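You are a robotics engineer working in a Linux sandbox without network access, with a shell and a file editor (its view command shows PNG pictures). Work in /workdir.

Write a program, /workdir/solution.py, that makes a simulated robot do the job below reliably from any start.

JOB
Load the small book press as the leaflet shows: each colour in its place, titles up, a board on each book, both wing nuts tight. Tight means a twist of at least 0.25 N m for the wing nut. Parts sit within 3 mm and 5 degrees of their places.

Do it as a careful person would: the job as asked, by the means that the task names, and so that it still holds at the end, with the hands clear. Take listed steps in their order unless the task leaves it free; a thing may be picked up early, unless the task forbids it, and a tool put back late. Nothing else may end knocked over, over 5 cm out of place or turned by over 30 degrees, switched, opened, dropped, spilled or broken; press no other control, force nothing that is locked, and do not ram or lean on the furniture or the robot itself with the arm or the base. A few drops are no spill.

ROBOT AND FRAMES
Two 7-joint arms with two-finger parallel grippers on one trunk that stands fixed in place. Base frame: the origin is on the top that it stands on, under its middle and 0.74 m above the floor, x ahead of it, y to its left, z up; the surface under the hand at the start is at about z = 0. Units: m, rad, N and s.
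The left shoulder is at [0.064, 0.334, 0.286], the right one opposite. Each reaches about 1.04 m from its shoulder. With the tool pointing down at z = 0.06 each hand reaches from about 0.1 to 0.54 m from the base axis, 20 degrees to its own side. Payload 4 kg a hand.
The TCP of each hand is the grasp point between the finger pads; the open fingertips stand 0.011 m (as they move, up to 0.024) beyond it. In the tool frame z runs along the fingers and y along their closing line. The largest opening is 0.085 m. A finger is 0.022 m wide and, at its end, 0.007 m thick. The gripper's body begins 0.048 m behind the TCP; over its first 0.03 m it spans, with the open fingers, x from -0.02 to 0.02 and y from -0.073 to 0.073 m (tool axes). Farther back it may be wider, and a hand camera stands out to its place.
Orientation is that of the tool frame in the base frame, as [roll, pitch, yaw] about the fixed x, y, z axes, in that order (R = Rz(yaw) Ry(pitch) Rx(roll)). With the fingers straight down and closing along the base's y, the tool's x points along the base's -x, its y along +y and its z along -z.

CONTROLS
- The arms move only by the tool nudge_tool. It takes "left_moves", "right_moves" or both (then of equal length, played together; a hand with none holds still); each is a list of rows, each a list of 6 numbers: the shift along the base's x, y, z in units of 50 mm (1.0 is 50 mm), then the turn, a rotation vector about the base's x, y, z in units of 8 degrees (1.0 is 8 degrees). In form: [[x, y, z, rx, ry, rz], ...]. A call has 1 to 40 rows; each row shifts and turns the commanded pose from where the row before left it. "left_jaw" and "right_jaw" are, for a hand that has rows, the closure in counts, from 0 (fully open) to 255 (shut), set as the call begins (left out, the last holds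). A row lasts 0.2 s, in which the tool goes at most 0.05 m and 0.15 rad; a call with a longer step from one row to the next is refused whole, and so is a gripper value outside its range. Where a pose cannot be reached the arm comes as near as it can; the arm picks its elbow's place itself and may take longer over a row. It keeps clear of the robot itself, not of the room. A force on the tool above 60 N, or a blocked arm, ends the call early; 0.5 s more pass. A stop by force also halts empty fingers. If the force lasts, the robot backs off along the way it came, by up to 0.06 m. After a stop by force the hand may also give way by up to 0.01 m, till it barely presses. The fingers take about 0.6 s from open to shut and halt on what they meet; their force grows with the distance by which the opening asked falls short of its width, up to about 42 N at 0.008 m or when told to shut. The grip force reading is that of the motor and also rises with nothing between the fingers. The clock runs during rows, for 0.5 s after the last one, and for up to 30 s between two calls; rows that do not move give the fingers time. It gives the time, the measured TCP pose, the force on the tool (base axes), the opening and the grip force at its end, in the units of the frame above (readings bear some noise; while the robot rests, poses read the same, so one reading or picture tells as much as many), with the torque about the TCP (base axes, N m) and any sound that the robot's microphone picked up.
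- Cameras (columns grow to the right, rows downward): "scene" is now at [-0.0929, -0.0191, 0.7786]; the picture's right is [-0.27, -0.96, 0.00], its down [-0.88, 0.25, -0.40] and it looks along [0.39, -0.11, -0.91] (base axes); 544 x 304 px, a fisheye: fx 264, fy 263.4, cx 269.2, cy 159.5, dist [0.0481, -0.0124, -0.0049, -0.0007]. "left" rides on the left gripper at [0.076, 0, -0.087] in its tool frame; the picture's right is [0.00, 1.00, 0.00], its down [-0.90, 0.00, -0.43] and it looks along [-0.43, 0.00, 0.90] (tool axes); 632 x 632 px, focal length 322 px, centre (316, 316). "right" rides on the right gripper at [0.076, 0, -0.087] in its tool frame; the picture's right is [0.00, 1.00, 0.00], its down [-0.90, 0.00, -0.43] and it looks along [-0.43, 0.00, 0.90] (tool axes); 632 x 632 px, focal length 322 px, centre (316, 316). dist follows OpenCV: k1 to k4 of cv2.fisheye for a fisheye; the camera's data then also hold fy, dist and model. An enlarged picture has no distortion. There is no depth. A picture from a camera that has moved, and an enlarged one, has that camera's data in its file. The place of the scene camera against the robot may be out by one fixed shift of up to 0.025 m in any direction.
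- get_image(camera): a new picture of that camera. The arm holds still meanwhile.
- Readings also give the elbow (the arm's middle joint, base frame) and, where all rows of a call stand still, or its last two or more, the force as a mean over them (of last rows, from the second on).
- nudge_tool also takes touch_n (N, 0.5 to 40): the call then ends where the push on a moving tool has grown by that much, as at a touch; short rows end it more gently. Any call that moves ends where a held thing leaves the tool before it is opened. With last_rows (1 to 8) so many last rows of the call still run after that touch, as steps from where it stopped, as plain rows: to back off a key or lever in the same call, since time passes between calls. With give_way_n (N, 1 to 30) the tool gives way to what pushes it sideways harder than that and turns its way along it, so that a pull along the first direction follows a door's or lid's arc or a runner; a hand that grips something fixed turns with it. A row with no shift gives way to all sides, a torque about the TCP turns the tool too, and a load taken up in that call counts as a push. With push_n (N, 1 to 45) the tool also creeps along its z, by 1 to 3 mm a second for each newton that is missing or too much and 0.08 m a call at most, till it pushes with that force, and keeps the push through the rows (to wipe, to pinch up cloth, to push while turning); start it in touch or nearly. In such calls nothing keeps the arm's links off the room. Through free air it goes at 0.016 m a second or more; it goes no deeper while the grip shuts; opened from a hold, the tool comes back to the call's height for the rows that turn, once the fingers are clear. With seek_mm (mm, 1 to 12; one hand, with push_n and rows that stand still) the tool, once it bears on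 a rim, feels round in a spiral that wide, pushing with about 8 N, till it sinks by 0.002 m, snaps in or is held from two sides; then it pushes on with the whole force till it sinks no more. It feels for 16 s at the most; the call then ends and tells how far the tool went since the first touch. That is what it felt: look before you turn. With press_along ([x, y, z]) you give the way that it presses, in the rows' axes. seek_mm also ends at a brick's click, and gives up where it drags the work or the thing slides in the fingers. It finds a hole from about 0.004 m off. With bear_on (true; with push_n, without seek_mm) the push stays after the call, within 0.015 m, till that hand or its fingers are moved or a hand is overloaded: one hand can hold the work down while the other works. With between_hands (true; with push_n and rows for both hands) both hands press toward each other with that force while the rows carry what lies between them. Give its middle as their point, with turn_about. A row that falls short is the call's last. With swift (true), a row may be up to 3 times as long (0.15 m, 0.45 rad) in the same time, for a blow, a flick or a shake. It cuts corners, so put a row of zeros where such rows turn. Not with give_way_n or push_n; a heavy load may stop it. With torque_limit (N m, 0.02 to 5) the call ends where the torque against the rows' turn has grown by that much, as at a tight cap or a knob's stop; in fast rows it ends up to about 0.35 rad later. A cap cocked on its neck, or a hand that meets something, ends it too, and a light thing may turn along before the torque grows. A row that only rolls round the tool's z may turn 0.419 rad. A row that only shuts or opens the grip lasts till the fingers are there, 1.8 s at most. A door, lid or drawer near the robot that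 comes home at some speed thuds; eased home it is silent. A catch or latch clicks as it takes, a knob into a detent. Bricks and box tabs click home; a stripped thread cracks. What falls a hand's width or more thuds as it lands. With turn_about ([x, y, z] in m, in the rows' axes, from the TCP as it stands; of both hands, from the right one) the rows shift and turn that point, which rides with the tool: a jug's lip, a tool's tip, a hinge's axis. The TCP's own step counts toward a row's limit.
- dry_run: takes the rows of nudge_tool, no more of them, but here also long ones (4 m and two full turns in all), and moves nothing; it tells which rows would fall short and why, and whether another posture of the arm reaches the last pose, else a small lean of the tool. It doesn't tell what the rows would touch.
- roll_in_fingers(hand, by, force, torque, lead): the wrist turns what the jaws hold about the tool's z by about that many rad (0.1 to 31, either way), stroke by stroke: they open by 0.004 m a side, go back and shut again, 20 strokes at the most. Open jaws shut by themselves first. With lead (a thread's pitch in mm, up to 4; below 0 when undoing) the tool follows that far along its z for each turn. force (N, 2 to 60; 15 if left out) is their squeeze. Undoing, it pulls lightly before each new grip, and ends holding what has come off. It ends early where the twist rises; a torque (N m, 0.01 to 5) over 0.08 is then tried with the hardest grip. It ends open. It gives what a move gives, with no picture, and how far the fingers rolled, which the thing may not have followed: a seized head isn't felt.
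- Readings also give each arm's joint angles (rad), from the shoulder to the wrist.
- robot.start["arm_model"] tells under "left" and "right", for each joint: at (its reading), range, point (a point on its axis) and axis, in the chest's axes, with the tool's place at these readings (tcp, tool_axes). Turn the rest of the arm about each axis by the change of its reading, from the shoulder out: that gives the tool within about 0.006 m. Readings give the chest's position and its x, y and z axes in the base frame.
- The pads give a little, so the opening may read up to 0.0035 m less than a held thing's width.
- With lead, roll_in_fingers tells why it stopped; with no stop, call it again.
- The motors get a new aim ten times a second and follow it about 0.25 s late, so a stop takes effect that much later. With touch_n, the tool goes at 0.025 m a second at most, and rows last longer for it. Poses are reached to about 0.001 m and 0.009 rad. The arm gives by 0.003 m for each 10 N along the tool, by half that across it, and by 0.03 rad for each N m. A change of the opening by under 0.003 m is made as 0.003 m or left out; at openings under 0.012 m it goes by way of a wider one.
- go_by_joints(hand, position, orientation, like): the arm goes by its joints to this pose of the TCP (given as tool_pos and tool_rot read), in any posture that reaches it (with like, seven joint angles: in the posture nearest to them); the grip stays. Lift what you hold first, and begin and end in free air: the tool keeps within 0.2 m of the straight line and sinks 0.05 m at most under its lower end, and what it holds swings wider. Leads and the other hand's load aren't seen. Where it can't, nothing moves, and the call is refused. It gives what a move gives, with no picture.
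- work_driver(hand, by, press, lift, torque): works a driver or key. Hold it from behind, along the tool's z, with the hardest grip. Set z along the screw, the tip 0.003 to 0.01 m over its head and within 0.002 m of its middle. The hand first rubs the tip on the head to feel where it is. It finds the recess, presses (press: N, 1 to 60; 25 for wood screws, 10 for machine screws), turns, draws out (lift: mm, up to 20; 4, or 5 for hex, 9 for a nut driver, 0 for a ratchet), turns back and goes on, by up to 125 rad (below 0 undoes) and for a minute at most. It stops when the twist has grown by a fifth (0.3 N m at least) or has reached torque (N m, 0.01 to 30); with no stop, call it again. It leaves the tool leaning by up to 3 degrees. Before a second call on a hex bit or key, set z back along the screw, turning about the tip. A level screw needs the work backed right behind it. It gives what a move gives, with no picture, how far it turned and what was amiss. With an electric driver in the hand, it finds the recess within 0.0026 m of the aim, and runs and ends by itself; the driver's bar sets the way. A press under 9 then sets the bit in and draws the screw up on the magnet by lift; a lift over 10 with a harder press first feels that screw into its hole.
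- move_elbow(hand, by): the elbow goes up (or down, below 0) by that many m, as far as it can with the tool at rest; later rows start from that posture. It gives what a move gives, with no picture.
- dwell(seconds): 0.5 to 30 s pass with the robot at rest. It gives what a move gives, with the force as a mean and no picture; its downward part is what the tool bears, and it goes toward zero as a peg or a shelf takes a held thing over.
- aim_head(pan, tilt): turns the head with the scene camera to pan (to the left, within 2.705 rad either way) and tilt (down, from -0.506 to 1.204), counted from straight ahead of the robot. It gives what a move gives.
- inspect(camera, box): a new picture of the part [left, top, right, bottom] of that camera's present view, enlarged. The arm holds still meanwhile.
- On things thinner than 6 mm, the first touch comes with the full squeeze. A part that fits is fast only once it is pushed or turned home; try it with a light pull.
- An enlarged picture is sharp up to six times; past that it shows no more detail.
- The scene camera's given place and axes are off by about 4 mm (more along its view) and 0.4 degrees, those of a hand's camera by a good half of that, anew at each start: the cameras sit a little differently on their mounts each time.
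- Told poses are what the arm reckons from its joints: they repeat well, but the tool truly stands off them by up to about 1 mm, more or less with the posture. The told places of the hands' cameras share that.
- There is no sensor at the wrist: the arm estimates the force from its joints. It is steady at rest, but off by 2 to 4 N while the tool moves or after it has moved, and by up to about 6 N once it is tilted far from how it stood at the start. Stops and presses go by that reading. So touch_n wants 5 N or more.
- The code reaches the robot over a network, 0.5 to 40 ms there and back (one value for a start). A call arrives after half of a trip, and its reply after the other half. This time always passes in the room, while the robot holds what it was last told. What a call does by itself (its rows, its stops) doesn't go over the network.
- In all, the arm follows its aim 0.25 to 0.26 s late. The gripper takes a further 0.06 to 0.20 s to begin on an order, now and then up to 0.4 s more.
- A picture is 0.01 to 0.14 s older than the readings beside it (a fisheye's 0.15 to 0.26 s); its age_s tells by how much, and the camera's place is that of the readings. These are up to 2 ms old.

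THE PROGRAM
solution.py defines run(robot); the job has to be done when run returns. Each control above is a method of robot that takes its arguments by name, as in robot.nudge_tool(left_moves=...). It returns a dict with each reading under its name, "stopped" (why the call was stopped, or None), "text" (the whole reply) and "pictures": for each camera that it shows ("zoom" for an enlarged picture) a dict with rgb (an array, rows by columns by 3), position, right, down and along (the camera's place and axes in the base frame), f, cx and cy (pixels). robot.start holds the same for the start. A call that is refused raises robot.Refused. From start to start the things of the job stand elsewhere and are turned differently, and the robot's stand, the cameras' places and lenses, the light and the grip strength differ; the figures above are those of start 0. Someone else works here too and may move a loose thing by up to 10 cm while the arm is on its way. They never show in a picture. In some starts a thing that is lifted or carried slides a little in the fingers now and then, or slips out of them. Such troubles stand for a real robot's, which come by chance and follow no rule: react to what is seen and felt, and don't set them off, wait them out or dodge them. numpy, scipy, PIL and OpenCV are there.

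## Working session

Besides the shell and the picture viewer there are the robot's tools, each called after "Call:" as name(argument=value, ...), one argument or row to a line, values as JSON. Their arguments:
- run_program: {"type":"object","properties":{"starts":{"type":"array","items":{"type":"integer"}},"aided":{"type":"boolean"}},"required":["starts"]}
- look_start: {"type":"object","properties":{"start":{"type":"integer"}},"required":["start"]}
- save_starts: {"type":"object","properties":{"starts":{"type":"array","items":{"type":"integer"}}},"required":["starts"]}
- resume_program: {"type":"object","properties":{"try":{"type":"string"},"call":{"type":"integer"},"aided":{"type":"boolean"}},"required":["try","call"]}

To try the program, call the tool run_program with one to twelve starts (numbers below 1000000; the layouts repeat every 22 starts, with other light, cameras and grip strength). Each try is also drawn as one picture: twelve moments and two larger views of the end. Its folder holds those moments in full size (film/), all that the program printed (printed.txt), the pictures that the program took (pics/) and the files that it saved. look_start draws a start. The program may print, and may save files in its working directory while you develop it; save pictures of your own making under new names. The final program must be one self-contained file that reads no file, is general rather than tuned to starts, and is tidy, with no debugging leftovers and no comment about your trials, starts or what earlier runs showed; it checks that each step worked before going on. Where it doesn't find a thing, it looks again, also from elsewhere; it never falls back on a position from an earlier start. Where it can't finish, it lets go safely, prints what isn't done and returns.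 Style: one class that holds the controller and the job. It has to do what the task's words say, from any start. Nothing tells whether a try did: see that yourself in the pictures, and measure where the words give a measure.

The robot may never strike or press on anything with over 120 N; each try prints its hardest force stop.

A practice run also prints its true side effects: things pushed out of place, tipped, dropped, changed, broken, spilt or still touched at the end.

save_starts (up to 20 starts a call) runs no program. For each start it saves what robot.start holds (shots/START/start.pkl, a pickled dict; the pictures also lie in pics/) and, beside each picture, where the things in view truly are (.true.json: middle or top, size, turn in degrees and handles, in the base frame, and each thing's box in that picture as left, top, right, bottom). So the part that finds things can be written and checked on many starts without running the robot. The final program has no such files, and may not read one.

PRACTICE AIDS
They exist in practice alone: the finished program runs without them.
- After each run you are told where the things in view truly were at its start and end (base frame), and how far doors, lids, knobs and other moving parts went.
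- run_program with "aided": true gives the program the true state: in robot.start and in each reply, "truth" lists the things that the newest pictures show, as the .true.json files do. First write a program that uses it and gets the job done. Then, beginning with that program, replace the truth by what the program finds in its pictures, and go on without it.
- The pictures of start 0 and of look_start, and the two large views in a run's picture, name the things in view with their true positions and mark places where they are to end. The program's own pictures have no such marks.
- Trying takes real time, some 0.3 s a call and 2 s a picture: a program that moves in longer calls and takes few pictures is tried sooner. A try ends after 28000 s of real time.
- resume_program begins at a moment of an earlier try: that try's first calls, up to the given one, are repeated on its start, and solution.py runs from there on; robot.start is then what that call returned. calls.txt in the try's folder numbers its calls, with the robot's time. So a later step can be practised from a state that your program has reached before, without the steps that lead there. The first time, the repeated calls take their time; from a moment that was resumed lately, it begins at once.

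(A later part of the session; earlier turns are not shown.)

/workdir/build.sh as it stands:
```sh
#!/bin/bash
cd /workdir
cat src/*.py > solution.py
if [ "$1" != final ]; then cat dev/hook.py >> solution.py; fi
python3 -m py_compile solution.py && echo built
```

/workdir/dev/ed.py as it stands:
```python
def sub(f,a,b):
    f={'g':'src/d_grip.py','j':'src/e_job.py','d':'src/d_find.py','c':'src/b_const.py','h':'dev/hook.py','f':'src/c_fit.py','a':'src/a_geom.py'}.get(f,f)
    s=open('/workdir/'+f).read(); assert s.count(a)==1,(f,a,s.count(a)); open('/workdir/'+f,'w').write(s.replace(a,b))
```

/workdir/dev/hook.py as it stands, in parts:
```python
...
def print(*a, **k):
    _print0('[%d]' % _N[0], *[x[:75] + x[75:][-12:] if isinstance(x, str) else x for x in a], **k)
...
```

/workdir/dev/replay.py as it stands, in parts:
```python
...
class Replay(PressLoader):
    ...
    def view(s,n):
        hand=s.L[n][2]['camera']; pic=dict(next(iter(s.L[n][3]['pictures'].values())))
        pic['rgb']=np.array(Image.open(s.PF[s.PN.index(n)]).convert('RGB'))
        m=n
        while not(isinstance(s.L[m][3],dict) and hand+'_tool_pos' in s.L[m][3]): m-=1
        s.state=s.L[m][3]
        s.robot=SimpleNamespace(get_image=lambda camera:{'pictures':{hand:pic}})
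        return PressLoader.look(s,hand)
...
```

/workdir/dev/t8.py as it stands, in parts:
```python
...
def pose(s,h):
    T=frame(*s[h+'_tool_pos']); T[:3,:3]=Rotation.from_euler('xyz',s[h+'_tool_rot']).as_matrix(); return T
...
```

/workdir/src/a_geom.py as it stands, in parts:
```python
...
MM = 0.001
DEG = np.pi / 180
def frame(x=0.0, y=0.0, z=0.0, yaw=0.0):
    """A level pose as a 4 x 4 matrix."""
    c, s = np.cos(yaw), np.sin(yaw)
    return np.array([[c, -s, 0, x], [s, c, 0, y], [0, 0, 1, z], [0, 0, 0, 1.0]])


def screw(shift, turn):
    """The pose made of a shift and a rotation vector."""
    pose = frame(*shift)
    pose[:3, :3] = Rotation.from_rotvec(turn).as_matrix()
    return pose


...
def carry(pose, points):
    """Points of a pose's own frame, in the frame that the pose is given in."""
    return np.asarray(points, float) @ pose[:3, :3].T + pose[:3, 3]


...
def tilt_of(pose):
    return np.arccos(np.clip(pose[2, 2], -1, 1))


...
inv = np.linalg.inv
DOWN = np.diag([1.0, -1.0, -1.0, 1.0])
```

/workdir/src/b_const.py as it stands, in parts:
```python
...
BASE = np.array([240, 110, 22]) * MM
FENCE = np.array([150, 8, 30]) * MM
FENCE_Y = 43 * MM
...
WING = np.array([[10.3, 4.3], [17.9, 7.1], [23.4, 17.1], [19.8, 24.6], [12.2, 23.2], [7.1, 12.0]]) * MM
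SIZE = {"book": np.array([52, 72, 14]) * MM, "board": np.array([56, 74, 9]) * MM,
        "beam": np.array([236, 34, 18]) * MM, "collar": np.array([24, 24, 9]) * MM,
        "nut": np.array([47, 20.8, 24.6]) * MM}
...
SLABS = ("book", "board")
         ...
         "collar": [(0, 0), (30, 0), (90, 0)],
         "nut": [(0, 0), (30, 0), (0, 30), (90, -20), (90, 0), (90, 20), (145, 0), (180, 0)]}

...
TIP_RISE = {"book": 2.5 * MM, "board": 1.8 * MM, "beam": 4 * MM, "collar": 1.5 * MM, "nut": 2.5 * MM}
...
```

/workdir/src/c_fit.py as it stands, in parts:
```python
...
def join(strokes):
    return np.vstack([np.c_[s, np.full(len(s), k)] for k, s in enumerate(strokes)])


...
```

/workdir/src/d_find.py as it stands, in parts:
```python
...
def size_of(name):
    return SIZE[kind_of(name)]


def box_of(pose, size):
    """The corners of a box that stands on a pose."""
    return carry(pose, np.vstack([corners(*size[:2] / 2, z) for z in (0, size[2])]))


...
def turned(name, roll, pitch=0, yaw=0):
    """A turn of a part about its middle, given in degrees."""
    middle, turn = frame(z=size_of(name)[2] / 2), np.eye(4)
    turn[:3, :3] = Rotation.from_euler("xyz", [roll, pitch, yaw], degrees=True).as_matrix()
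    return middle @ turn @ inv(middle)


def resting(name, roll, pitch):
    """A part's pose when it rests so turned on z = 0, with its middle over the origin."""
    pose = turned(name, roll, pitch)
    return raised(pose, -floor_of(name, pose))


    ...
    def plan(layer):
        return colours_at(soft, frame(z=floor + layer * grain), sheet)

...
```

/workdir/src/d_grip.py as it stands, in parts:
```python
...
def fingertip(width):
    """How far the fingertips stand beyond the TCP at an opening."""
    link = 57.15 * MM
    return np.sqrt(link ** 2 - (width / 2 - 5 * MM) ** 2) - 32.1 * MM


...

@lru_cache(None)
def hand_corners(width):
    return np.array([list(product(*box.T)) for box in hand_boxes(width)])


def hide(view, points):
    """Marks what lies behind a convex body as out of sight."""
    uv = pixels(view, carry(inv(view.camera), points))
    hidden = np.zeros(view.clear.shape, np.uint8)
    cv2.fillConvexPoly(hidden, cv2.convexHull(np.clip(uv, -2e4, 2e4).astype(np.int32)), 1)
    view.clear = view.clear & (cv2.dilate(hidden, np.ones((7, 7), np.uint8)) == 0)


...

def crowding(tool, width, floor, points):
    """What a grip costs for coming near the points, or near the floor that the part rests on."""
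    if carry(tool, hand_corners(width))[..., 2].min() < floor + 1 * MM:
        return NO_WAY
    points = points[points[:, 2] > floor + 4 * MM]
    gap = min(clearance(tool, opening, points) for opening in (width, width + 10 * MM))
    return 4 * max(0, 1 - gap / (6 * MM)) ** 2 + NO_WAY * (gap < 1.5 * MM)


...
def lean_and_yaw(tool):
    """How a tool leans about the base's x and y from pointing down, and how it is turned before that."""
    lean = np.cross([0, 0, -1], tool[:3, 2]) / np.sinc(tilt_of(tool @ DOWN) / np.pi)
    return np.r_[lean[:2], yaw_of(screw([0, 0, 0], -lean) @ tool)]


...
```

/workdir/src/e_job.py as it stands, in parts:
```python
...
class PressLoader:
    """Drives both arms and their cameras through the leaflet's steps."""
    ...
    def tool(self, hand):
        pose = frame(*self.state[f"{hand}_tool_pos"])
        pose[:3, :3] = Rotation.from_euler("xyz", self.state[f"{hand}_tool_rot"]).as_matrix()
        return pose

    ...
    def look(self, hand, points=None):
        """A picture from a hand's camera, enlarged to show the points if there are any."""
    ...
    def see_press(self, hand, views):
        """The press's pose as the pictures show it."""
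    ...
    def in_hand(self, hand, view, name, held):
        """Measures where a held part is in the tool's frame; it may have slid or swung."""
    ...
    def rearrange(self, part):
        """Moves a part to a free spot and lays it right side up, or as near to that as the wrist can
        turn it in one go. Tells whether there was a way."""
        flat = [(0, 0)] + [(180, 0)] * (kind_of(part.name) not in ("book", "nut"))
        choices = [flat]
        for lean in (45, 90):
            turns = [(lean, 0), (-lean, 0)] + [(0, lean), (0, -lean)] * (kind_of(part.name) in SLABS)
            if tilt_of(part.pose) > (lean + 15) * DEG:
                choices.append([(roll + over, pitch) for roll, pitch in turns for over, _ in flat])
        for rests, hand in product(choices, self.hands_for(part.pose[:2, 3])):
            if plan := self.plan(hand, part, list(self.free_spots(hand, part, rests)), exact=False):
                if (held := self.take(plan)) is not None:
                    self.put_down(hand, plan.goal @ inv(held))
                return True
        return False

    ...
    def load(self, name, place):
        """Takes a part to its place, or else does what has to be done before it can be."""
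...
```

```bash
cd /workdir && sed -i -E "s/-change.mean\(-1\)\], ridge.*\)$/-change.mean(-1)], ridge - 0.01)/" src/c_fit.py && python3 - <<'EOF'
import sys
sys.path.insert(0,'dev'); from ed import sub
sub('g','''def clearance(tool''','''def past_fence(view, press):
    """A view of the press's load, of which the fence hides some from a camera behind it."""
    if carry(inv(press), view.camera[:3, 3])[1] > FENCE_Y:
        hide(view, box_of(press @ frame(0, FENCE_Y, BASE[2]), FENCE))
    return view


def clearance(tool''')
sub('j','''        held = self.in_hand(hand, self.look(hand, box_of(self.tool(hand) @ held, size_of(name))), name, held)
''','''        view = past_fence(self.look(hand, box_of(self.tool(hand) @ held, size_of(name))), self.press[hand])
        held = self.in_hand(hand, view, name, held)
''')
sub('j','''        press = self.see_press(hand, views)
        for entry in entries:''','''        press = self.see_press(hand, views)
        views = [past_fence(view, press) for view in views]
        for entry in entries:''')
EOF
./build.sh; cat dev/mkres.py dev/conv.py dev/stage.py chaos.sh
```

```text
built
"""mkres.py RUN CALL [exp.py]: solution.py that resumes from the snapshot taken at that call"""
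import sys,pickle,glob,base64,zlib,os
run=glob.glob('/workdir/runs/'+sys.argv[1]+'*')[0]
D=pickle.load(open(run+'/log.pkl','rb'))
if len(sys.argv)<3:
    print([(k[1],v) for k,v in D['snap'].items() if isinstance(k,tuple)]); sys.exit()
n=int(sys.argv[2])
src=''.join(open(f).read() for f in sorted(glob.glob('/workdir/src/*.py')))+open('/workdir/dev/hook.py').read()
src+='\nimport base64 as _b, zlib as _z\n_S=%r\n'%base64.b64encode(zlib.compress(D['snap'][n])).decode()
src+='''
def _restore(robot):
    x=PressLoader.__new__(PressLoader); x.robot,x.state=robot,robot.start
    vars(x).update(_pickle.loads(_z.decompress(_b.b64decode(_S)))); _N[0]=%d
    return x
def _run0(robot):
    _restore(robot).work()
'''%n
if len(sys.argv)>3: src+=open(sys.argv[3]).read()
open('/workdir/solution.py','w').write(src)

_restore1=_restore
def _restore(robot):
    x=_restore1(robot)
    if not isinstance(x.spots[0],tuple):
        x.spots=[(s.pose,size_of(s.name)) for s in x.spots]
        for hand in HANDS:
            if tray := [box_of(*spot) for spot in x.spots if x.hands_for(spot[0][:2, 3])[0] == hand]:
                low, high = np.min(tray, (0, 1)), np.max(tray, (0, 1))
                x.spots.append((frame(*(low + high)[:2] / 2, TRAY_FLOOR), high - low + 0.03))
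    return x

# ---- practice only: stages odd poses before a part is loaded
_DONE=set(); _load0=PressLoader.load; _STAGE={}
def _load(self,name,place):
    key=len(self.loaded); steps=_STAGE.get(key)
    if steps:
        step=steps.pop(0); part=self.locate(name)[0]
        for hand in self.hands_for(part.pose[:2,3]):
            if step=='on':   # half on the nearest other part
                other=min((p for p in self.loose if p is not part and kind_of(p.name) in SLABS),key=lambda p:apart(p.pose,part.pose))
                goals=[(level(other.pose)@frame(0.012,0.008,size_of(other.name)[2]+1*MM,yaw=0.5+k*np.pi),0) for k in (0,1)]; exact=True
            elif step=='lean':  # one side on the nearest other part
                other=min((p for p in self.loose if p is not part and kind_of(p.name) in SLABS),key=lambda p:apart(p.pose,part.pose))
                d=(part.pose-other.pose)[:3,3]; d/=np.linalg.norm(d)
                goals=[(frame(*d*0.04)@level(other.pose)@frame(0,0,size_of(other.name)[2]+1*MM,yaw=0.2+k*np.pi),0) for k in (0,1)]; exact=True
            elif step[0]=='shift':
                goals=[(frame(*step[1:])@part.pose,0)]; exact=True
            else:
                goals=list(self.free_spots(hand,part,step)); exact=False
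            if plan:=self.plan(hand,part,goals,exact):
                if (held:=self.take(plan)) is not None:
                    self.put_down(hand,plan.goal@inv(held)); print('STAGED',name,step,np.round(plan.goal[:3,3],3))
                return
        print('CANNOT STAGE',name,step)
    _load0(self,name,place)
PressLoader.load=_load
#!/bin/bash
cd /workdir; ./build.sh; cat dev/chaos.py >> solution.py; echo "_SKIP=${1:-0}; _LEAN=${2:-0.45}" >> solution.py
```

```bash
cd /workdir && python3 - <<'EOF'
import sys
sys.path.insert(0,'dev'); from ed import sub
sub('j','if self.tries[step] > 16 and','if self.tries[step] > 24 and')
EOF
python3 dev/mkres.py 031_start18; cat dev/stage.py > dev/exp.py; echo "_STAGE.update({12:[[(90,0),(-90,0)]], 13:[[(90,0),(-90,0)]], 15:[[(90,0),(-90,0)]]})" >> dev/exp.py
```

```text
[(45, 'load'), (64, 'load'), (83, 'load'), (103, 'load'), (122, 'load'), (144, 'load'), (163, 'load'), (183, 'load'), (202, 'load'), (225, 'load'), (244, 'load'), (264, 'load'), (283, 'load'), (315, 'load'), (338, 'load'), (359, 'load'), (423, 'load'), (488, 'tighten')]
```

```bash
cd /workdir && cat >> dev/exp.py <<'EOF'
PressLoader.tighten=lambda s:setattr(s,'tight',True)
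EOF
python3 dev/mkres.py 031_start18 283 dev/exp.py
```

```text
(no output)
```

Call:
resume_program(
  try="031_start18",
  call=283,
  aided=true,
)

```text
start 18: the program ran to its end; ended at 1702 s after 544 calls; force stops 0; side effects: none; picture: runs/033_start18/film.png
truly, at the start (base frame, m): small book press middle [0.326, -0.156, 0.066], turned -164.0 degrees; miniature book middle [0.36, 0.155, 0.011], turned -89.0 degrees; pressing board middle [0.256, -0.329, 0.009], turned -89.0 degrees; miniature book middle [0.263, 0.238, 0.011], turned -94.0 degrees; pressing board middle [0.261, -0.411, 0.009], turned -86.0 degrees; miniature book middle [0.261, 0.074, 0.011], turned -90.0 degrees; pressing board middle [0.266, -0.493, 0.009], turned -84.0 degrees; miniature book middle [0.359, 0.073, 0.011], turned -89.0 degrees; pressing board middle [0.354, -0.323, 0.009], turned -89.0 degrees; miniature book middle [0.262, 0.156, 0.011], turned -94.0 degrees; pressing board middle [0.359, -0.405, 0.009], turned -86.0 degrees; miniature book middle [0.361, 0.237, 0.011], turned -90.0 degrees; pressing board middle [0.364, -0.487, 0.009], turned -84.0 degrees; press beam middle [0.442, -0.4, 0.013], turned -87.0 degrees; steel collar middle [0.44, 0.18, 0.009], turned -91.0 degrees; steel collar middle [0.44, 0.13, 0.009], turned -91.0 degrees
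truly, at the end (base frame, m): small book press middle [0.326, -0.156, 0.066], turned -164.0 degrees; miniature book middle [0.367, -0.145, 0.029], turned -164.0 degrees; pressing board middle [0.366, -0.144, 0.086], turned 15.0 degrees; miniature book middle [0.286, -0.169, 0.029], turned -164.0 degrees; pressing board middle [0.286, -0.168, 0.063], turned 15.0 degrees; miniature book middle [0.368, -0.145, 0.052], turned -164.0 degrees; pressing board middle [0.285, -0.168, 0.04], turned 16.0 degrees; miniature book middle [0.287, -0.167, 0.052], turned -164.0 degrees; pressing board middle [0.286, -0.166, 0.086], turned 16.0 degrees; miniature book middle [0.368, -0.144, 0.075], turned -165.0 degrees; miniature book middle [0.288, -0.168, 0.075], turned -164.0 degrees; press beam middle [0.327, -0.156, 0.099], turned 15.0 degrees; steel collar middle [0.425, -0.129, 0.113], turned -60.0 degrees; steel collar middle [0.228, -0.184, 0.113], turned -135.0 degrees; wing nut middle [0.425, -0.129, 0.133], turned 104.0 degrees; wing nut middle [0.464, 0.086, 0.014], turned 150.0 degrees
[283] CANNOT STAGE beam [(90, 0), (-90, 0)]
[328] Setback: the collar is not in the fingers.
[340] hunt collar [0.441 0.183] 4s [([0.44, 0.198, 0.005], 0, 1.0)]
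[405] STAGED nut [(90, 0), (-90, 0)] [0.446 0.081 0.014]
[417] hunt nut [0.436 0.062] 8s [([0.445, 0.082, 0.015], 91, 0.89)]
[502] Setback: the nut is not in the fingers.
[514] hunt nut [0.44 0.07] 8s [([0.447, 0.085, 0.015], 90, 0.86)]
[529] Setback: the nut is not in the fingers.
[541] hunt nut [0.444 0.073] 7s [([0.448, 0.085, 0.015], 90, 0.78)]
[556] Setback: the nut is not in the fingers.
[568] hunt nut [0.444 0.073] 8s [([0.447, 0.087, 0.014], 90, 0.91)]
[583] Setback: the nut is not in the fingers.
[595] hunt nut [0.441 0.074] 8s [([0.447, 0.088, 0.015], 90, 0.77)]
[610] Setback: the nut is not in the fingers.
[622] hunt nut [0.44  0.077] 8s [([0.446, 0.09, 0.015], 90, 0.78)]
[637] Setback: the nut is not in the fingers.
[649] hunt nut [0.438 0.08 ] 8s [([0.445, 0.092, 0.016], 90, 0.92)]
[664] Setback: the nut is not in the fingers.
[676] hunt nut [0.437 0.082] 8s [([0.445, 0.085, 0.021], 124, 0.89)]
[691] Setback: the nut is not in the fingers.
[703] hunt nut [0.441 0.08 ] 8s [([0.451, 0.086, 0.021], 124, 0.86)]
[718] Setback: the nut is not in the fingers.
[730] hunt nut [0.446 0.082] 8s [([0.455, 0.088, 0.021], 124, 0.9)]
[745] Setback: the nut is not in the fingers.
[757] hunt nut [0.451 0.083] 8s [([0.459, 0.089, 0.02], 124, 0.9)]
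[772] Setback: the nut is not in the fingers.
[784] hunt nut [0.455 0.084] 8s [([0.463, 0.091, 0.021], 124, 0.85)]
[799] Setback: the nut is not in the fingers.
[811] hunt nut [0.459 0.086] 8s [([0.47, 0.097, 0.016], 90, 0.89)]
[827] Setback: the nut is not in the fingers.
 least confirms [(0.68, 'nut', 606), (0.71, 'nut', 431), (0.73, 'nut', 552), (0.75, 'nut', 609)]
calls 827 cpu 124
```

```bash
cd /workdir && python3 dev/rep.py 033_start18 l 388 404 | cut -c1-200; python3 dev/rep.py 033_start18 l 490 530 | cut -c1-200 | grep -v inspect; python3 dev/rep.py 033_start18 c3 416 498 501 525 528 690
```

```text
388 l 3 d [0. 0. 0.] [0. 0. 0.] {'left_jaw': 159} -> [ 228.4 -183.6  133.1] [-179.9   -0.1  -74.2] w32.0 F [-1.0, 1.7, 0.5] T [-0.22, -0.19, 0.16] 
389 l 5 d [ 0.   0.  67.2] [ 0. -0.  0.] {} -> [ 228.4 -183.1  201. ] [-179.9   -0.3  -74.2] w32.0 F [-0.6, -2.1, -0.1] T [0.35, 0.08, -0.11] 
390 inspect {'camera': 'left', 'box': [10, 83, 350, 423]} 
391 dry_run  
392 l 16 d [195.8 253.5 -11. ] [-28.  -44.1  65.8] {'left_jaw': 84} -> [424.8  70.2 190.2] [-179.8  -45.    -1.6] w56.8 F [-2.8, 0.0, -2.8] T [0.32, -0.56, 0.05] 
393 l 2 d [-0.6  0.2  0. ] [-0.1 -0.   0.2] {} -> [424.8  70.1 190.1] [-179.7  -45.    -1.6] w56.8 F [-2.8, -0.1, -2.8] T [0.33, -0.56, 0.06] 
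394 l 20 d [ -0.6   0.3 -90.8] [-0.2 -0.   0.2] {'touch_n': 10} -> [424.6  70.2  99.4] [179.7 -44.9  -0.6] w56.8 F [-3.0, -0.3, -2.1] T [0.64, -0.38, 0.2] 
395 inspect {'camera': 'left', 'box': [239, 315, 387, 463]} 
396 l 2 d [-1.5  0.3  0.1] [-0.   0.   0.1] {} -> [422.7  70.6  99.1] [179.7 -44.9  -0.7] w56.8 F [-2.3, -0.5, -1.6] T [0.68, -0.29, 0.17] 
397 l 19 d [  0.    0.1 -69.6] [ 0.2 -0.1 -0.2] {'touch_n': 7} -> [422.7  71.   28.7] [179.7 -44.9  -0.7] w56.8 F [-1.8, -0.4, -2.0] T [0.5, -0.25, 0.28] 
398 inspect {'camera': 'left', 'box': [199, 250, 429, 480]} 
399 l 3 d [0. 0. 0.] [0. 0. 0.] {'left_jaw': 144} -> [422.7  71.   28.8] [179.7 -44.9  -0.6] w45.6 F [-1.6, -0.2, -1.7] T [0.48, -0.24, 0.26] 
400 l 27 d [ 10.6 -11.5 160.5] [101.9  56.9 -75.8] {} -> [433.8  59.1 190. ] [ 179.2   45.1 -121.2] w45.6 F [-1.0, -2.3, -2.0] T [0.41, -0.2, 0.13] 
401 l 2 d [-0.4  0.   0. ] [-0.  -0.  -0.4] {} -> [433.8  59.2 189.8] [ 179.3   45.1 -121.7] w45.6 F [-1.3, -2.7, -2.4] T [0.53, -0.23, 0.18] 
402 l 24 d [  -0.4   -0.1 -110.4] [0.  0.  0.2] {'touch_n': 10} -> [434.   58.6  79.4] [ 179.2   45.1 -121.7] w45.6 F [0.6, -2.1, -1.2] T [0.35, 0.09, 0.37] 
403 l 28 d [  0.  -0. -53.] [ 0. -0. -0.] {'touch_n': 7} -> [433.8  59.1  30.5] [ 179.3   45.4 -121.5] w45.6 F [-0.4, -2.2, -0.9] T [0.41, -0.22, 0.28] stopped in row 28 (left hand): the force on the 
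404 l 3 d [0. 0. 0.] [0. 0. 0.] {'left_jaw': 84} -> [433.8  59.2  30.5] [ 179.3   45.4 -121.5] w57.2 F [0.1, -2.1, -1.5] T [0.4, -0.22, 0.28] 
490 l 1 d [ 0.   0.  -0.4] [0. 0. 0.] {} -> [ 424.7 -128.8  150.7] [-180.     0.    38.2] w20.8 F [1.1, -3.7, 0.4] T [0.44, 0.19, 0.07] 
491 l 11 d [0. 0. 0.] [   0.     0.  -112.2] {'torque_limit': 0.75} -> [ 424.8 -128.1  150.3] [-179.8    0.   -74. ] w20.8 F [-0.6, 1.9, -0.4] T [-0.14, -0.04, 0.04] 
492 l 3 d [0. 0. 0.] [0. 0. 0.] {'left_jaw': 81} -> [ 424.8 -128.   150.2] [-179.9    0.   -74. ] w58.0 F [-0.8, 1.8, -0.4] T [-0.15, -0.03, 0.05] 
493 l 3 d [ 0.   0.  39.9] [ 0.  0. -0.] {} -> [ 424.9 -128.3  190.2] [-179.8    0.   -74. ] w58.0 F [-0.8, -0.3, -0.8] T [0.13, -0.07, -0.11] 
494 dry_run  
495 l 23 d [  8.3 203.   -0.2] [-23.1  -4.7 130.4] {'left_jaw': 84} -> [433.1  75.8 190.2] [164.6  -0.7  58. ] w58.0 F [-0.8, -0.3, 0.8] T [0.18, -0.16, 0.14] 
496 l 2 d [ 0.1 -1.1  0. ] [0.1 0.  0.1] {} -> [432.8  74.8 190.2] [164.7  -0.7  57.9] w58.0 F [-0.5, 0.1, 0.7] T [0.12, -0.05, 0.14] 
497 l 18 d [  0.4  -0.1 -84. ] [ 0.1 -0.1  0.3] {'touch_n': 10} -> [433.2  74.4 106.7] [164.8  -0.7  58.4] w58.0 F [-1.3, -0.3, -1.9] T [0.14, -0.03, 0.21] 
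499 l 2 d [ 0.8 -0.5  1. ] [0.7 1.3 0. ] {} -> [433.9  73.8 108.2] [166.3  -0.9  58.4] w58.0 F [-1.7, -0.8, -2.4] T [0.16, -0.12, 0.0] 
500 l 19 d [  0.2   0.4 -71. ] [-0.3  0.  -0.2] {'touch_n': 7} -> [433.6  74.   37.8] [166.2  -0.5  58.5] w58.0 F [-1.0, -1.1, -0.4] T [0.45, -0.01, 0.38] 
502 l 3 d [0. 0. 0.] [0. 0. 0.] {'left_jaw': 144} -> [433.5  73.8  38.4] [166.1  -0.5  58.5] w37.2 F [-0.2, -1.6, 0.4] T [0.43, -0.05, 0.29] 
503 l 3 d [0. 0. 0.] [0. 0. 0.] {'left_jaw': 84} -> [433.5  73.8  38.4] [166.1  -0.5  58.5] w57.2 F [-0.9, -1.2, -0.9] T [0.46, -0.02, 0.3] 
504 l 5 d [ 0.  0. 70.] [-0.  0.  0.] {} -> [433.7  74.  108.3] [166.1  -0.5  58.5] w57.2 F [-0.3, -0.5, -2.1] T [0.27, 0.04, -0.05] 
505 l 37 d [-11.9 -12.   81.7] [  29.5   -0.7 -213.6] {'left_jaw': 0} -> [421.3  60.9 190.2] [-179.9   -0.2 -157.5] w85.3 F [0.1, -1.7, -1.1] T [0.42, 0.11, 0.0] 
507 l 21 d [35.1 -1.9 -0.2] [  0.3   0.  122.7] {'left_jaw': 0} -> [456.8  59.3 189.2] [180.    0.2 -34.7] w85.3 F [-0.2, 0.8, -0.8] T [-0.2, 0.06, 0.17] 
509 l 21 d [-15.3  31.1   0.8] [  0.1  -0.2 122.5] {'left_jaw': 0} -> [442.3  90.1 189.9] [-179.8   -0.2   87.7] w85.3 F [0.6, -1.9, -1.1] T [0.52, 0.24, 0.0] 
511 l 12 d [17.9  3.3  0.1] [ -0.3  -0.1 -61.5] {'left_jaw': 0} -> [461.1  93.6 190.7] [179.7   0.2  26.2] w85.3 F [-0.9, 0.2, -0.4] T [0.14, -0.02, 0.22] 
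513 l 21 d [-19.3 -28.3  -0.7] [   0.3   -0.4 -118.7] {'left_jaw': 0} -> [441.1  64.4 190.3] [-179.9   -0.1  -92.6] w85.3 F [-1.1, -0.6, -0.3] T [0.19, 0.17, 0.13] 
515 l 17 d [-134.3 -219.7   -0.3] [  0.2  -0.  -91.1] {'left_jaw': 0} -> [ 306.4 -155.   190.6] [-180.    -0.1  176.5] w85.3 F [-0.4, -1.3, 0.4] T [0.39, 0.32, 0.04] 
517 l 21 d [ 29.9 -18.5  -0.6] [  0.1  -0.  121.9] {'left_jaw': 0} -> [ 336.8 -173.   190.3] [180.    0.2 -61.7] w85.3 F [0.2, -0.6, -1.1] T [0.21, -0.02, 0.07] 
519 l 21 d [ 0.3 34.2 -0.3] [ -0.   -0.3 122.3] {'left_jaw': 0} -> [ 337.3 -138.9  190.3] [180.   -0.1  60.6] w85.3 F [-1.2, -1.5, -0.2] T [0.16, -0.07, -0.07] 
521 dry_run  
522 l 11 d [ 99.3 215.8  -0.3] [ -7.5 -13.5   1.7] {'left_jaw': 84} -> [436.   77.9 190.4] [164.9   0.1  62.2] w57.2 F [-1.5, -1.2, 0.0] T [0.38, -0.18, 0.16] 
523 l 2 d [ 0.6 -1.   0. ] [-0.1 -0.4  0.1] {} -> [436.7  76.4 190.3] [164.4  -0.1  62.1] w57.2 F [-1.4, -1.4, -0.8] T [0.37, -0.11, 0.1] 
524 l 18 d [ -0.1   0.5 -83.7] [-0.   0.2  0.2] {'touch_n': 10} -> [437.1  75.8 107.2] [164.4  -0.1  62.6] w57.2 F [-0.5, -1.0, -0.6] T [0.31, 0.04, 0.33] 
526 l 2 d [ 0.4 -0.1  1. ] [0.7 1.2 0.1] {} -> [437.1  76.4 108.6] [165.9  -0.2  62.6] w57.2 F [0.0, -0.8, -0.9] T [0.1, 0.07, 0.16] 
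527 l 19 d [ -0.1   0.4 -71. ] [-0.1  0.1 -0.2] {'touch_n': 7} -> [436.9  76.2  38.3] [165.7   0.3  62.5] w57.2 F [-1.2, -0.5, -0.9] T [0.29, -0.02, -0.01] 
529 l 3 d [0. 0. 0.] [0. 0. 0.] {'left_jaw': 144} -> [437.2  76.   38.8] [165.7   0.3  62.5] w37.2 F [-1.0, -1.0, 0.3] T [0.3, -0.04, -0.05] 
530 l 3 d [0. 0. 0.] [0. 0. 0.] {'left_jaw': 84} -> [437.2  76.   37.7] [165.7   0.3  62.5] w57.2 F [-0.7, -0.7, -1.3] T [0.32, -0.02, -0.01] 
picture count differs 159 160
no picture 416
```

View /workdir/dev/m.png

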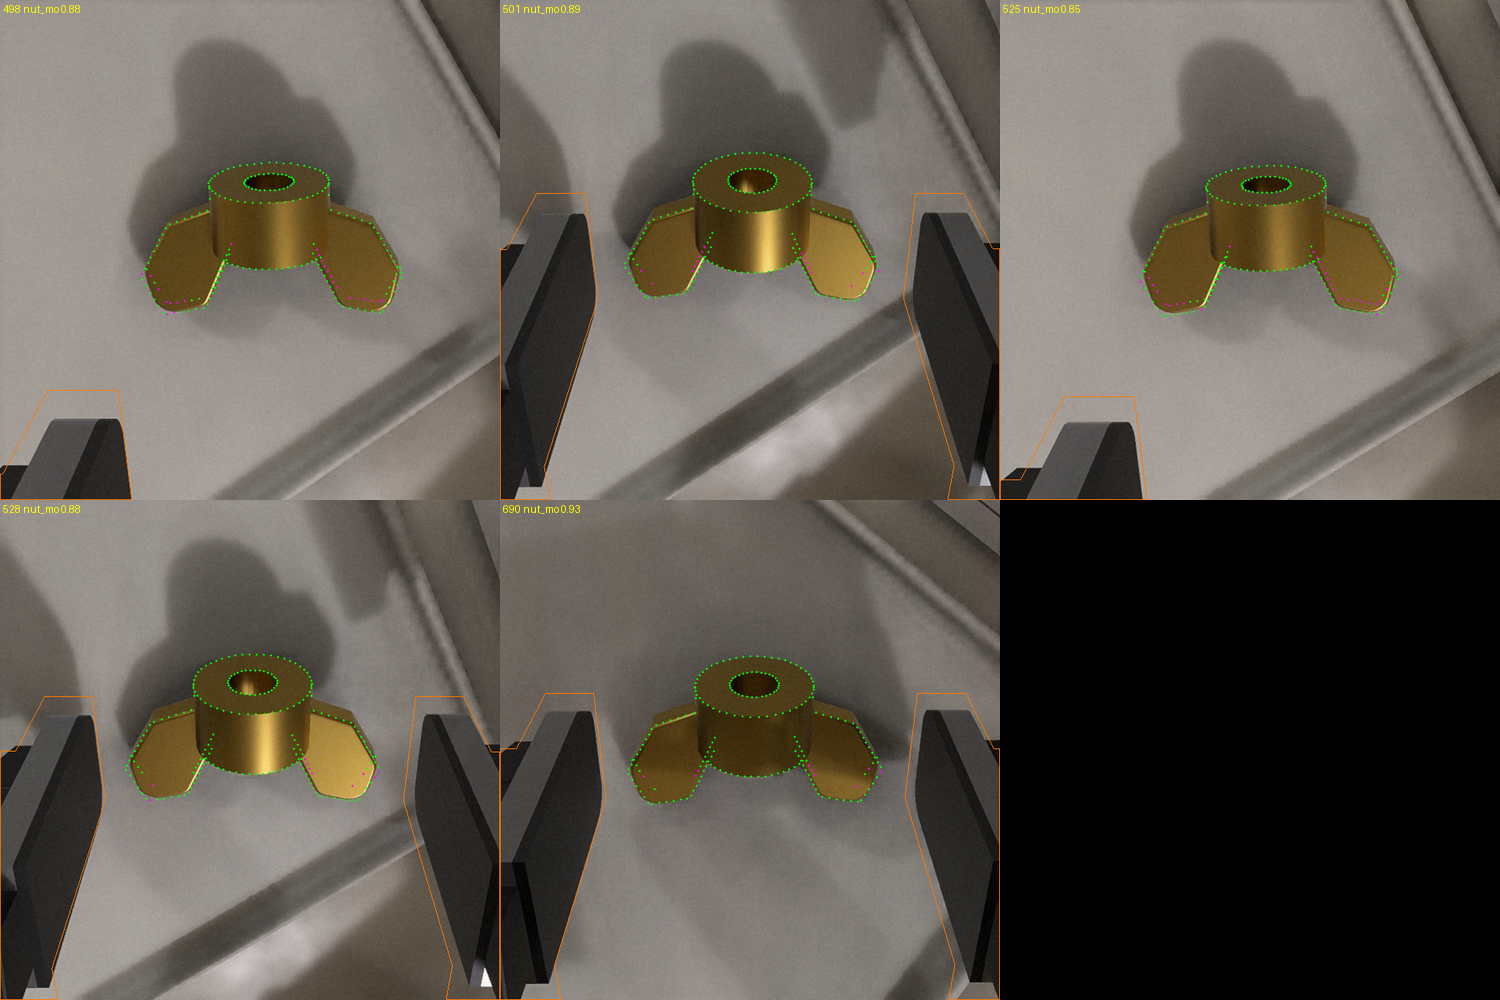

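```bash
cd /workdir && python3 - <<'EOF'
import sys
sys.path.insert(0,'dev'); from ed import sub
s=open('src/d_grip.py').read()
a=s.index('@lru_cache(None)\ndef grips'); b=s.index('def crowding')
new='''def grip_at(tips, width, awkward, exact=False):
    """A way to hold a part, given by the pose of the fingertips' ends in its frame: the tool's pose,
    the width, how awkward it is, and whether the part can be put into the press with it."""
    return SimpleNamespace(pose=tips @ frame(z=fingertip(width)) @ DOWN, width=width, awkward=awkward, exact=exact)


def side_grips(kind):
    """The grips on a part's sides, from above or from below."""
    x, y, z = SIZE[kind]
    spans = {"collar": [(yaw, x) for yaw in range(0, 180, 30)], "beam": [(0, y)], "nut": [(0, y)]}.get(kind, [(90, x), (0, y)])
    offsets = (0, -10, 10, -20, 20) if kind in SLABS else (0, -20, 20) if kind == "beam" else (0,)
    leans = (0, -8, 8, -15, 15, -22, 22, -33, 33, -45, 45, -90, 90)
    for (yaw, width), end, offset, lean, shallow, roll in product(spans, (0, 180), offsets, leans, (0, 2), (0, 180)):
        slant, steep = np.sin(lean * DEG), abs(lean) > 25
        rise = z / 2 if abs(lean) == 90 else TIP_RISE[kind] + (shallow + 11 * abs(slant)) * MM
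        tips = turned(kind, roll) @ frame(yaw=(yaw + end) * DEG) @ screw([(offset - 10 * slant * steep) * MM, 0, rise], [0, lean * DEG, 0])
        awkward = abs(offset) / 40 + min(abs(lean) / 15, 1) ** 2 + abs(lean) / 90 + shallow + 2 * (width != spans[0][1])
        yield grip_at(tips, width, awkward, lean == 0 if kind == "nut" else not steep)


def face_grips(kind):
    """The grips on the faces of a part that stands on an edge."""
    for yaw, roll in product(range(0, 360, 30 if kind == "collar" else 180 if kind == "beam" else 90), (90, -90)):
        x, y, z = SIZE[kind]
        edge = (x if yaw % 180 else y) / 2
        yield grip_at(screw([0, 0, z / 2], [0, 0, yaw * DEG]) @ screw([0, 0, 0], [roll * DEG, 0, 0]) @ frame(z=edge - 11 * MM), z, 2)


def wing_grips():
    """The grips across the tips of a nut's wings, from any side."""
    reach, height = WING[2]
    for end, skew, lean, aside, depth in product((90, 270), (0, -15, 15), np.arange(0, 360, 22.5), (0, -5, 5), (6, 3)):
        axes = frame(z=height, yaw=(end + skew) * DEG) @ screw([0, 0, 0], [0, lean * DEG, 0])
        off_x, _, off_z = np.abs(carry(inv(axes), [reach, 0, height]))
        if off_x + abs(aside) * MM < 9.5 * MM:
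            yield grip_at(axes @ frame(aside * MM, 0, -off_z - depth * MM), 2 * reach, 3 + abs(skew) / 30 + abs(aside) / 10 - depth / 3)


@lru_cache(None)
def grips(kind):
    return [*side_grips(kind), *(wing_grips() if kind == "nut" else face_grips(kind))]


'''
open('src/d_grip.py','w').write(s[:a]+new+s[b:])
sub('c','(145, 0)','(125, 0)')
sub('j','for lean in (45, 90):','for lean in (25, 45, 90):')
EOF
./build.sh && cat > dev/t32.py <<'EOF'
import sys,pickle,glob,numpy as np,time
exec(''.join(open(f).read() for f in sorted(glob.glob('/workdir/src/*.py'))))
print({k:len(grips(k)) for k in SIZE})
D=pickle.load(open('/workdir/runs/033_start18/log.pkl','rb'))
x=PressLoader.__new__(PressLoader); vars(x).update(pickle.loads(D['snap'][494 if 494 in D['snap'] else 493]))
x.make_room=lambda h:None; x.reaches=lambda *a:True
def take(plan):
    t=plan.part.pose@plan.grip.pose; g=plan.goal@plan.grip.pose
    print('   ',plan.hand,'take lean',np.round(lean_and_yaw(t)/DEG),'put lean',np.round(lean_and_yaw(g)/DEG),'goal tilt %.0f'%(tilt_of(plan.goal)/DEG),'w %.0f awk %.1f'%(plan.grip.width*1e3,plan.grip.awkward), 'lowest %.1f'%(carry(t,hand_corners(plan.grip.width))[...,2].min()*1e3-3))
x.take=take
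for name,rests in [('nut',[(90,0),(90,14),(90,21),(124,0),(180,0)]),('collar',[(90,0)]),('beam',[(90,0)]),('red',[(180,0),(90,0),(0,90)])]:
  for rest in rests:
    for pos,yaw in (((0.44,0.08),0.3),((0.27,0.2),1.5),((0.35,-0.4),1.4),((0.3,0.1),-2.5)):
        part=SimpleNamespace(name=name,pose=frame(*pos,0.003,yaw)@resting(name,*rest)); x.loose=[part]
        t=time.time(); print(name,rest,pos,end=''); r=x.rearrange(part); 
        if not r: print('  NO WAY')
        if time.time()-t>6: print('  slow %.0f'%(time.time()-t))
EOF
python3 dev/t32.py
```

```text
built
{'book': 1048, 'board': 1048, 'beam': 316, 'collar': 648, 'nut': 584}
nut (90, 0) (0.44, 0.08)    left take lean [ 43.  13. -73.] put lean [ -1. -45.  -1.] goal tilt 0 w 47 awk 1.5 lowest 1.9
nut (90, 0) (0.27, 0.2)    left take lean [ 3. 45. -4.] put lean [ 39. -23.  60.] goal tilt 0 w 47 awk 1.5 lowest 1.9
nut (90, 0) (0.35, -0.4)    right take lean [  8.  44. -10.] put lean [-45.   0. -90.] goal tilt 0 w 47 awk 1.5 lowest 1.9
nut (90, 0) (0.3, 0.1)    right take lean [-36. -27. 127.] put lean [45. -0. 90.] goal tilt 0 w 47 awk 1.5 lowest 1.9
nut (90, 14) (0.44, 0.08)  NO WAY
nut (90, 14) (0.27, 0.2)  NO WAY
nut (90, 14) (0.35, -0.4)  NO WAY
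nut (90, 14) (0.3, 0.1)  NO WAY
nut (90, 21) (0.44, 0.08)  NO WAY
nut (90, 21) (0.27, 0.2)  NO WAY
nut (90, 21) (0.35, -0.4)  NO WAY
nut (90, 21) (0.3, 0.1)  NO WAY
nut (124, 0) (0.44, 0.08)    left take lean [ 11.   3. -73.] put lean [ -19.   12. -121.] goal tilt 90 w 47 awk 2.5 lowest 1.9
nut (124, 0) (0.27, 0.2)    left take lean [ 1. 11. -4.] put lean [ -19.   11. -120.] goal tilt 90 w 47 awk 2.5 lowest 1.9
nut (124, 0) (0.35, -0.4)    right take lean [  2.  11. -10.] put lean [-22.   0. -90.] goal tilt 90 w 47 awk 2.5 lowest 1.9
nut (124, 0) (0.3, 0.1)    left take lean [ -9.  -7. -53.] put lean [-19.  11.  60.] goal tilt 90 w 47 awk 2.5 lowest 1.9
nut (180, 0) (0.44, 0.08)  NO WAY
nut (180, 0) (0.27, 0.2)  NO WAY
nut (180, 0) (0.35, -0.4)  NO WAY
nut (180, 0) (0.3, 0.1)  NO WAY
collar (90, 0) (0.44, 0.08)    left take lean [ 0.  0. 17.] put lean [ 38. -23. -31.] goal tilt 135 w 9 awk 2.0 lowest 13.0
collar (90, 0) (0.27, 0.2)    left take lean [ -0.   0. -94.] put lean [ 39. -22. -30.] goal tilt 45 w 9 awk 2.0 lowest 13.0
collar (90, 0) (0.35, -0.4)    right take lean [  -0.    0. -100.] put lean [-45.  -0.  -0.] goal tilt 135 w 9 awk 2.0 lowest 13.0
collar (90, 0) (0.3, 0.1)    left take lean [ 0. -0. 37.] put lean [ 39. -22. -30.] goal tilt 45 w 9 awk 2.0 lowest 13.0
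beam (90, 0) (0.44, 0.08)    left take lean [ 0.  0. 17.] put lean [ 39. -23. -30.] goal tilt 135 w 18 awk 2.0 lowest 23.0
beam (90, 0) (0.27, 0.2)    left take lean [ -0.   0. -94.] put lean [ 39. -22. -30.] goal tilt 45 w 18 awk 2.0 lowest 23.0
beam (90, 0) (0.35, -0.4)    right take lean [ 0.  0. 80.] put lean [-45.   0.   0.] goal tilt 45 w 18 awk 2.0 lowest 23.0
beam (90, 0) (0.3, 0.1)    left take lean [ 0. -0. 37.] put lean [ 39. -22. -30.] goal tilt 45 w 18 awk 2.0 lowest 23.0
red (180, 0) (0.44, 0.08)    left take lean [-43. -13. -73.] put lean [  40.  -21. -118.] goal tilt 90 w 52 awk 1.5 lowest 2.5
  slow 14
red (180, 0) (0.27, 0.2)    left take lean [ 3. 45. -4.] put lean [ 39. -22.  60.] goal tilt 90 w 52 awk 1.5 lowest 2.5
  slow 9
red (180, 0) (0.35, -0.4)    right take lean [  8.  44. -10.] put lean [-45.  -0. -90.] goal tilt 90 w 52 awk 2.0 lowest 2.5
  slow 7
red (180, 0) (0.3, 0.1)    left take lean [ 36.  27. -53.] put lean [ -40.   21. -118.] goal tilt 90 w 52 awk 1.5 lowest 2.5
  slow 11
red (90, 0) (0.44, 0.08)    left take lean [ 43.  13. -73.] put lean [  1. -45.   2.] goal tilt 0 w 52 awk 1.5 lowest 21.2
red (90, 0) (0.27, 0.2)    left take lean [ 3. 45. -4.] put lean [-45.   0. -90.] goal tilt 0 w 52 awk 2.0 lowest 1.2
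red (90, 0) (0.35, -0.4)    right take lean [  8.  44. -10.] put lean [-45.   0. -90.] goal tilt 0 w 52 awk 1.5 lowest 21.2
red (90, 0) (0.3, 0.1)    right take lean [-36. -27. 127.] put lean [45. -0. 90.] goal tilt 0 w 52 awk 1.5 lowest 21.2
red (0, 90) (0.44, 0.08)    left take lean [ -0.  -0. -73.] put lean [ 40. -21. -28.] goal tilt 45 w 14 awk 2.0 lowest 41.0
red (0, 90) (0.27, 0.2)    left take lean [-0. -0. -4.] put lean [45. -3. -3.] goal tilt 45 w 14 awk 2.0 lowest 41.0
red (0, 90) (0.35, -0.4)    right take lean [-44.   8.  80.] put lean [-45.  -5. -84.] goal tilt 0 w 72 awk 3.5 lowest 9.0
red (0, 90) (0.3, 0.1)    left take lean [  27.  -36. -143.] put lean [-45.  -1. -88.] goal tilt 0 w 72 awk 3.5 lowest 9.0
```

```bash
cd /workdir && python3 - <<'EOF'
import sys
sys.path.insert(0,'dev'); from ed import sub
sub('g','(0, -15, 15), np.arange(0, 360, 22.5), (0, -5, 5), (6, 3)):','(0, -10, 10, -20, 20), np.arange(0, 360, 22.5), (0, -5, 5), (6, 2.5)):')
sub('g','''        off_x, _, off_z = np.abs(carry(inv(axes), [reach, 0, height]))
''','''        off_x, _, off_z = np.abs(carry(inv(axes), [reach, -np.sign(skew) * -WING_HALF, height]))
''')
sub('g','-np.sign(skew) * -WING_HALF','np.sign(skew) * WING_HALF')
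sub('c','WING = np.array([[10.3, 4.3], [17.9, 7.1], [23.4, 17.1], [19.8, 24.6], [12.2, 23.2], [7.1, 12.0]]) * MM\n','WING = np.array([[10.3, 4.3], [17.9, 7.1], [23.4, 17.1], [19.8, 24.6], [12.2, 23.2], [7.1, 12.0]]) * MM\nWING_HALF = 2.2 * MM  # half of a wing\'s thickness\n')
sub('d','face * 2.2 * MM','face * WING_HALF')
sub('c',', (125, 0), (180, 0)]',', (125, 0)]')
EOF
sed -i "s/(124,0),(180,0)\]),('collar'.*$/(124,0),(90,5),(90,-17),(100,15)])]:/" dev/t32.py; python3 dev/t32.py; python3 - <<'EOF'
import pickle,numpy as np,glob
exec(''.join(open(f).read() for f in sorted(glob.glob('/workdir/src/*.py'))))
D=pickle.load(open('/workdir/runs/033_start18/log.pkl','rb'))
print([(f['n'],round(tilt_of(f['pose'])/DEG),round(np.arcsin(f['pose'][2,0])/DEG)) for f in D['fits'] if f['model']=='nut_model' and f['n']>495 and f['support']>0.6])
EOF
```

```text
{'book': 1048, 'board': 1048, 'beam': 316, 'collar': 648, 'nut': 968}
nut (90, 0) (0.44, 0.08)    left take lean [ 43.  13. -73.] put lean [ -1. -45.  -1.] goal tilt 0 w 47 awk 1.5 lowest 1.9
nut (90, 0) (0.27, 0.2)    left take lean [ 3. 45. -4.] put lean [ 39. -23.  60.] goal tilt 0 w 47 awk 1.5 lowest 1.9
nut (90, 0) (0.35, -0.4)    right take lean [  8.  44. -10.] put lean [-45.   0. -90.] goal tilt 0 w 47 awk 1.5 lowest 1.9
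nut (90, 0) (0.3, 0.1)    right take lean [-36. -27. 127.] put lean [45. -0. 90.] goal tilt 0 w 47 awk 1.5 lowest 1.9
nut (90, 14) (0.44, 0.08)    left take lean [ 42.  16. -74.] put lean [  7. -44.   9.] goal tilt 0 w 47 awk 3.0 lowest 1.3
nut (90, 14) (0.27, 0.2)    left take lean [ 0. 45. -6.] put lean [ 29. -34.  40.] goal tilt 0 w 47 awk 3.0 lowest 1.3
nut (90, 14) (0.35, -0.4)    right take lean [  5.  45. -11.] put lean [-44.  -8. -80.] goal tilt 0 w 47 awk 3.0 lowest 1.3
nut (90, 14) (0.3, 0.1)    right take lean [-34. -29. 125.] put lean [ 44.   8. 100.] goal tilt 0 w 47 awk 3.0 lowest 1.3
nut (90, 21) (0.44, 0.08)    left take lean [ -0.   1. -73.] put lean [ -48.    3. -113.] goal tilt 45 w 47 awk 3.3 lowest 1.5
nut (90, 21) (0.27, 0.2)    left take lean [-1.  0. -4.] put lean [48. -5. 65.] goal tilt 45 w 47 awk 3.3 lowest 1.5
nut (90, 21) (0.35, -0.4)    right take lean [ -1.   0. -10.] put lean [ 42.  23. 100.] goal tilt 45 w 47 awk 3.3 lowest 1.5
nut (90, 21) (0.3, 0.1)    left take lean [  1.  -1. -53.] put lean [  48.   -2. -112.] goal tilt 45 w 47 awk 3.3 lowest 1.5
nut (124, 0) (0.44, 0.08)    left take lean [ 11.   3. -73.] put lean [ -19.   12. -121.] goal tilt 90 w 47 awk 2.2 lowest 1.4
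nut (124, 0) (0.27, 0.2)    left take lean [ 1. 11. -4.] put lean [ -19.   11. -120.] goal tilt 90 w 47 awk 2.2 lowest 1.4
nut (124, 0) (0.35, -0.4)    right take lean [  2.  11. -10.] put lean [-22.   0. -90.] goal tilt 90 w 47 awk 2.2 lowest 1.4
nut (124, 0) (0.3, 0.1)    left take lean [ -9.  -7. -53.] put lean [-19.  11.  60.] goal tilt 90 w 47 awk 2.2 lowest 1.4
nut (90, 5) (0.44, 0.08)    left take lean [ 42.  17. -75.] put lean [ -1. -45.  -1.] goal tilt 0 w 47 awk 2.7 lowest 1.7
nut (90, 5) (0.27, 0.2)    left take lean [-1. 45. -6.] put lean [ 39. -23.  60.] goal tilt 0 w 47 awk 2.7 lowest 1.7
nut (90, 5) (0.35, -0.4)    right take lean [  4.  45. -12.] put lean [-45.   0. -90.] goal tilt 0 w 47 awk 2.7 lowest 1.7
nut (90, 5) (0.3, 0.1)    right take lean [-34. -30. 125.] put lean [45. -0. 90.] goal tilt 0 w 47 awk 2.7 lowest 1.7
nut (90, -17) (0.44, 0.08)    left take lean [  2.  -7. -73.] put lean [ 32. -33.  55.] goal tilt 45 w 47 awk 2.5 lowest 2.3
nut (90, -17) (0.27, 0.2)    left take lean [ 7. -0. -4.] put lean [ -33.   32. -124.] goal tilt 45 w 47 awk 2.5 lowest 2.3
nut (90, -17) (0.35, -0.4)    right take lean [  7.  -1. -10.] put lean [-45.  11. -94.] goal tilt 45 w 47 awk 2.5 lowest 2.3
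nut (90, -17) (0.3, 0.1)    left take lean [ -4.   6. -53.] put lean [-33.  32.  56.] goal tilt 45 w 47 awk 2.5 lowest 2.3
nut (100, 15) (0.44, 0.08)    left take lean [  8.   7. -75.] put lean [ -44.   14. -117.] goal tilt 45 w 47 awk 3.0 lowest 1.3
nut (100, 15) (0.27, 0.2)    left take lean [-4. 10. -6.] put lean [ 43. -15.  61.] goal tilt 45 w 47 awk 3.0 lowest 1.3
nut (100, 15) (0.35, -0.4)    right take lean [ -3.  11. -12.] put lean [-45. -11. -86.] goal tilt 45 w 47 awk 3.0 lowest 1.3
nut (100, 15) (0.3, 0.1)    left take lean [ -5. -10. -55.] put lean [  44.  -13. -116.] goal tilt 45 w 47 awk 3.0 lowest 1.3
[(498, 91, 14), (501, 91, 15), (525, 90, 14), (528, 90, 14), (552, 90, 6), (555, 90, 9), (579, 90, 14), (582, 90, 15), (606, 90, 5), (609, 90, 5), (633, 90, 8), (636, 90, 10), (660, 90, 14), (663, 90, 14), (687, 124, 1), (690, 124, 1), (714, 124, 0), (717, 124, -1), (741, 124, 0), (744, 124, -1), (768, 124, 1), (771, 124, 0), (795, 124, 0), (798, 124, -1), (822, 90, -13), (825, 90, -13)]
```

```bash
cd /workdir && head -3 runs/033_start18/calls.txt | cut -c1-200; tail -1 runs/033_start18/calls.txt | cut -c1-200; python3 dev/mkres.py 033_start18 | cut -c1-600; echo "PressLoader.tighten=lambda s:setattr(s,'tight',True)" > dev/exp2.py
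```

```text
1 6.6 s nudge_tool
2 13.1 s nudge_tool
3 13.1 s get_image
827 1701.6 s nudge_tool
[(283, 'load'), (328, 'recover'), (346, 'load'), (366, 'load'), (405, 'recover'), (423, 'load'), (493, 'load'), (502, 'recover'), (520, 'load'), (529, 'recover'), (547, 'load'), (556, 'recover'), (574, 'load'), (583, 'recover'), (601, 'load'), (610, 'recover'), (628, 'load'), (637, 'recover'), (655, 'load'), (664, 'recover'), (682, 'load'), (691, 'recover'), (709, 'load'), (718, 'recover'), (736, 'load'), (745, 'recover'), (763, 'load'), (772, 'recover'), (790, 'load'), (799, 'recover'), (817, 'load')]
```

```bash
cd /workdir && python3 dev/mkres.py 033_start18 682 dev/exp2.py
```

```text
(no output)
```

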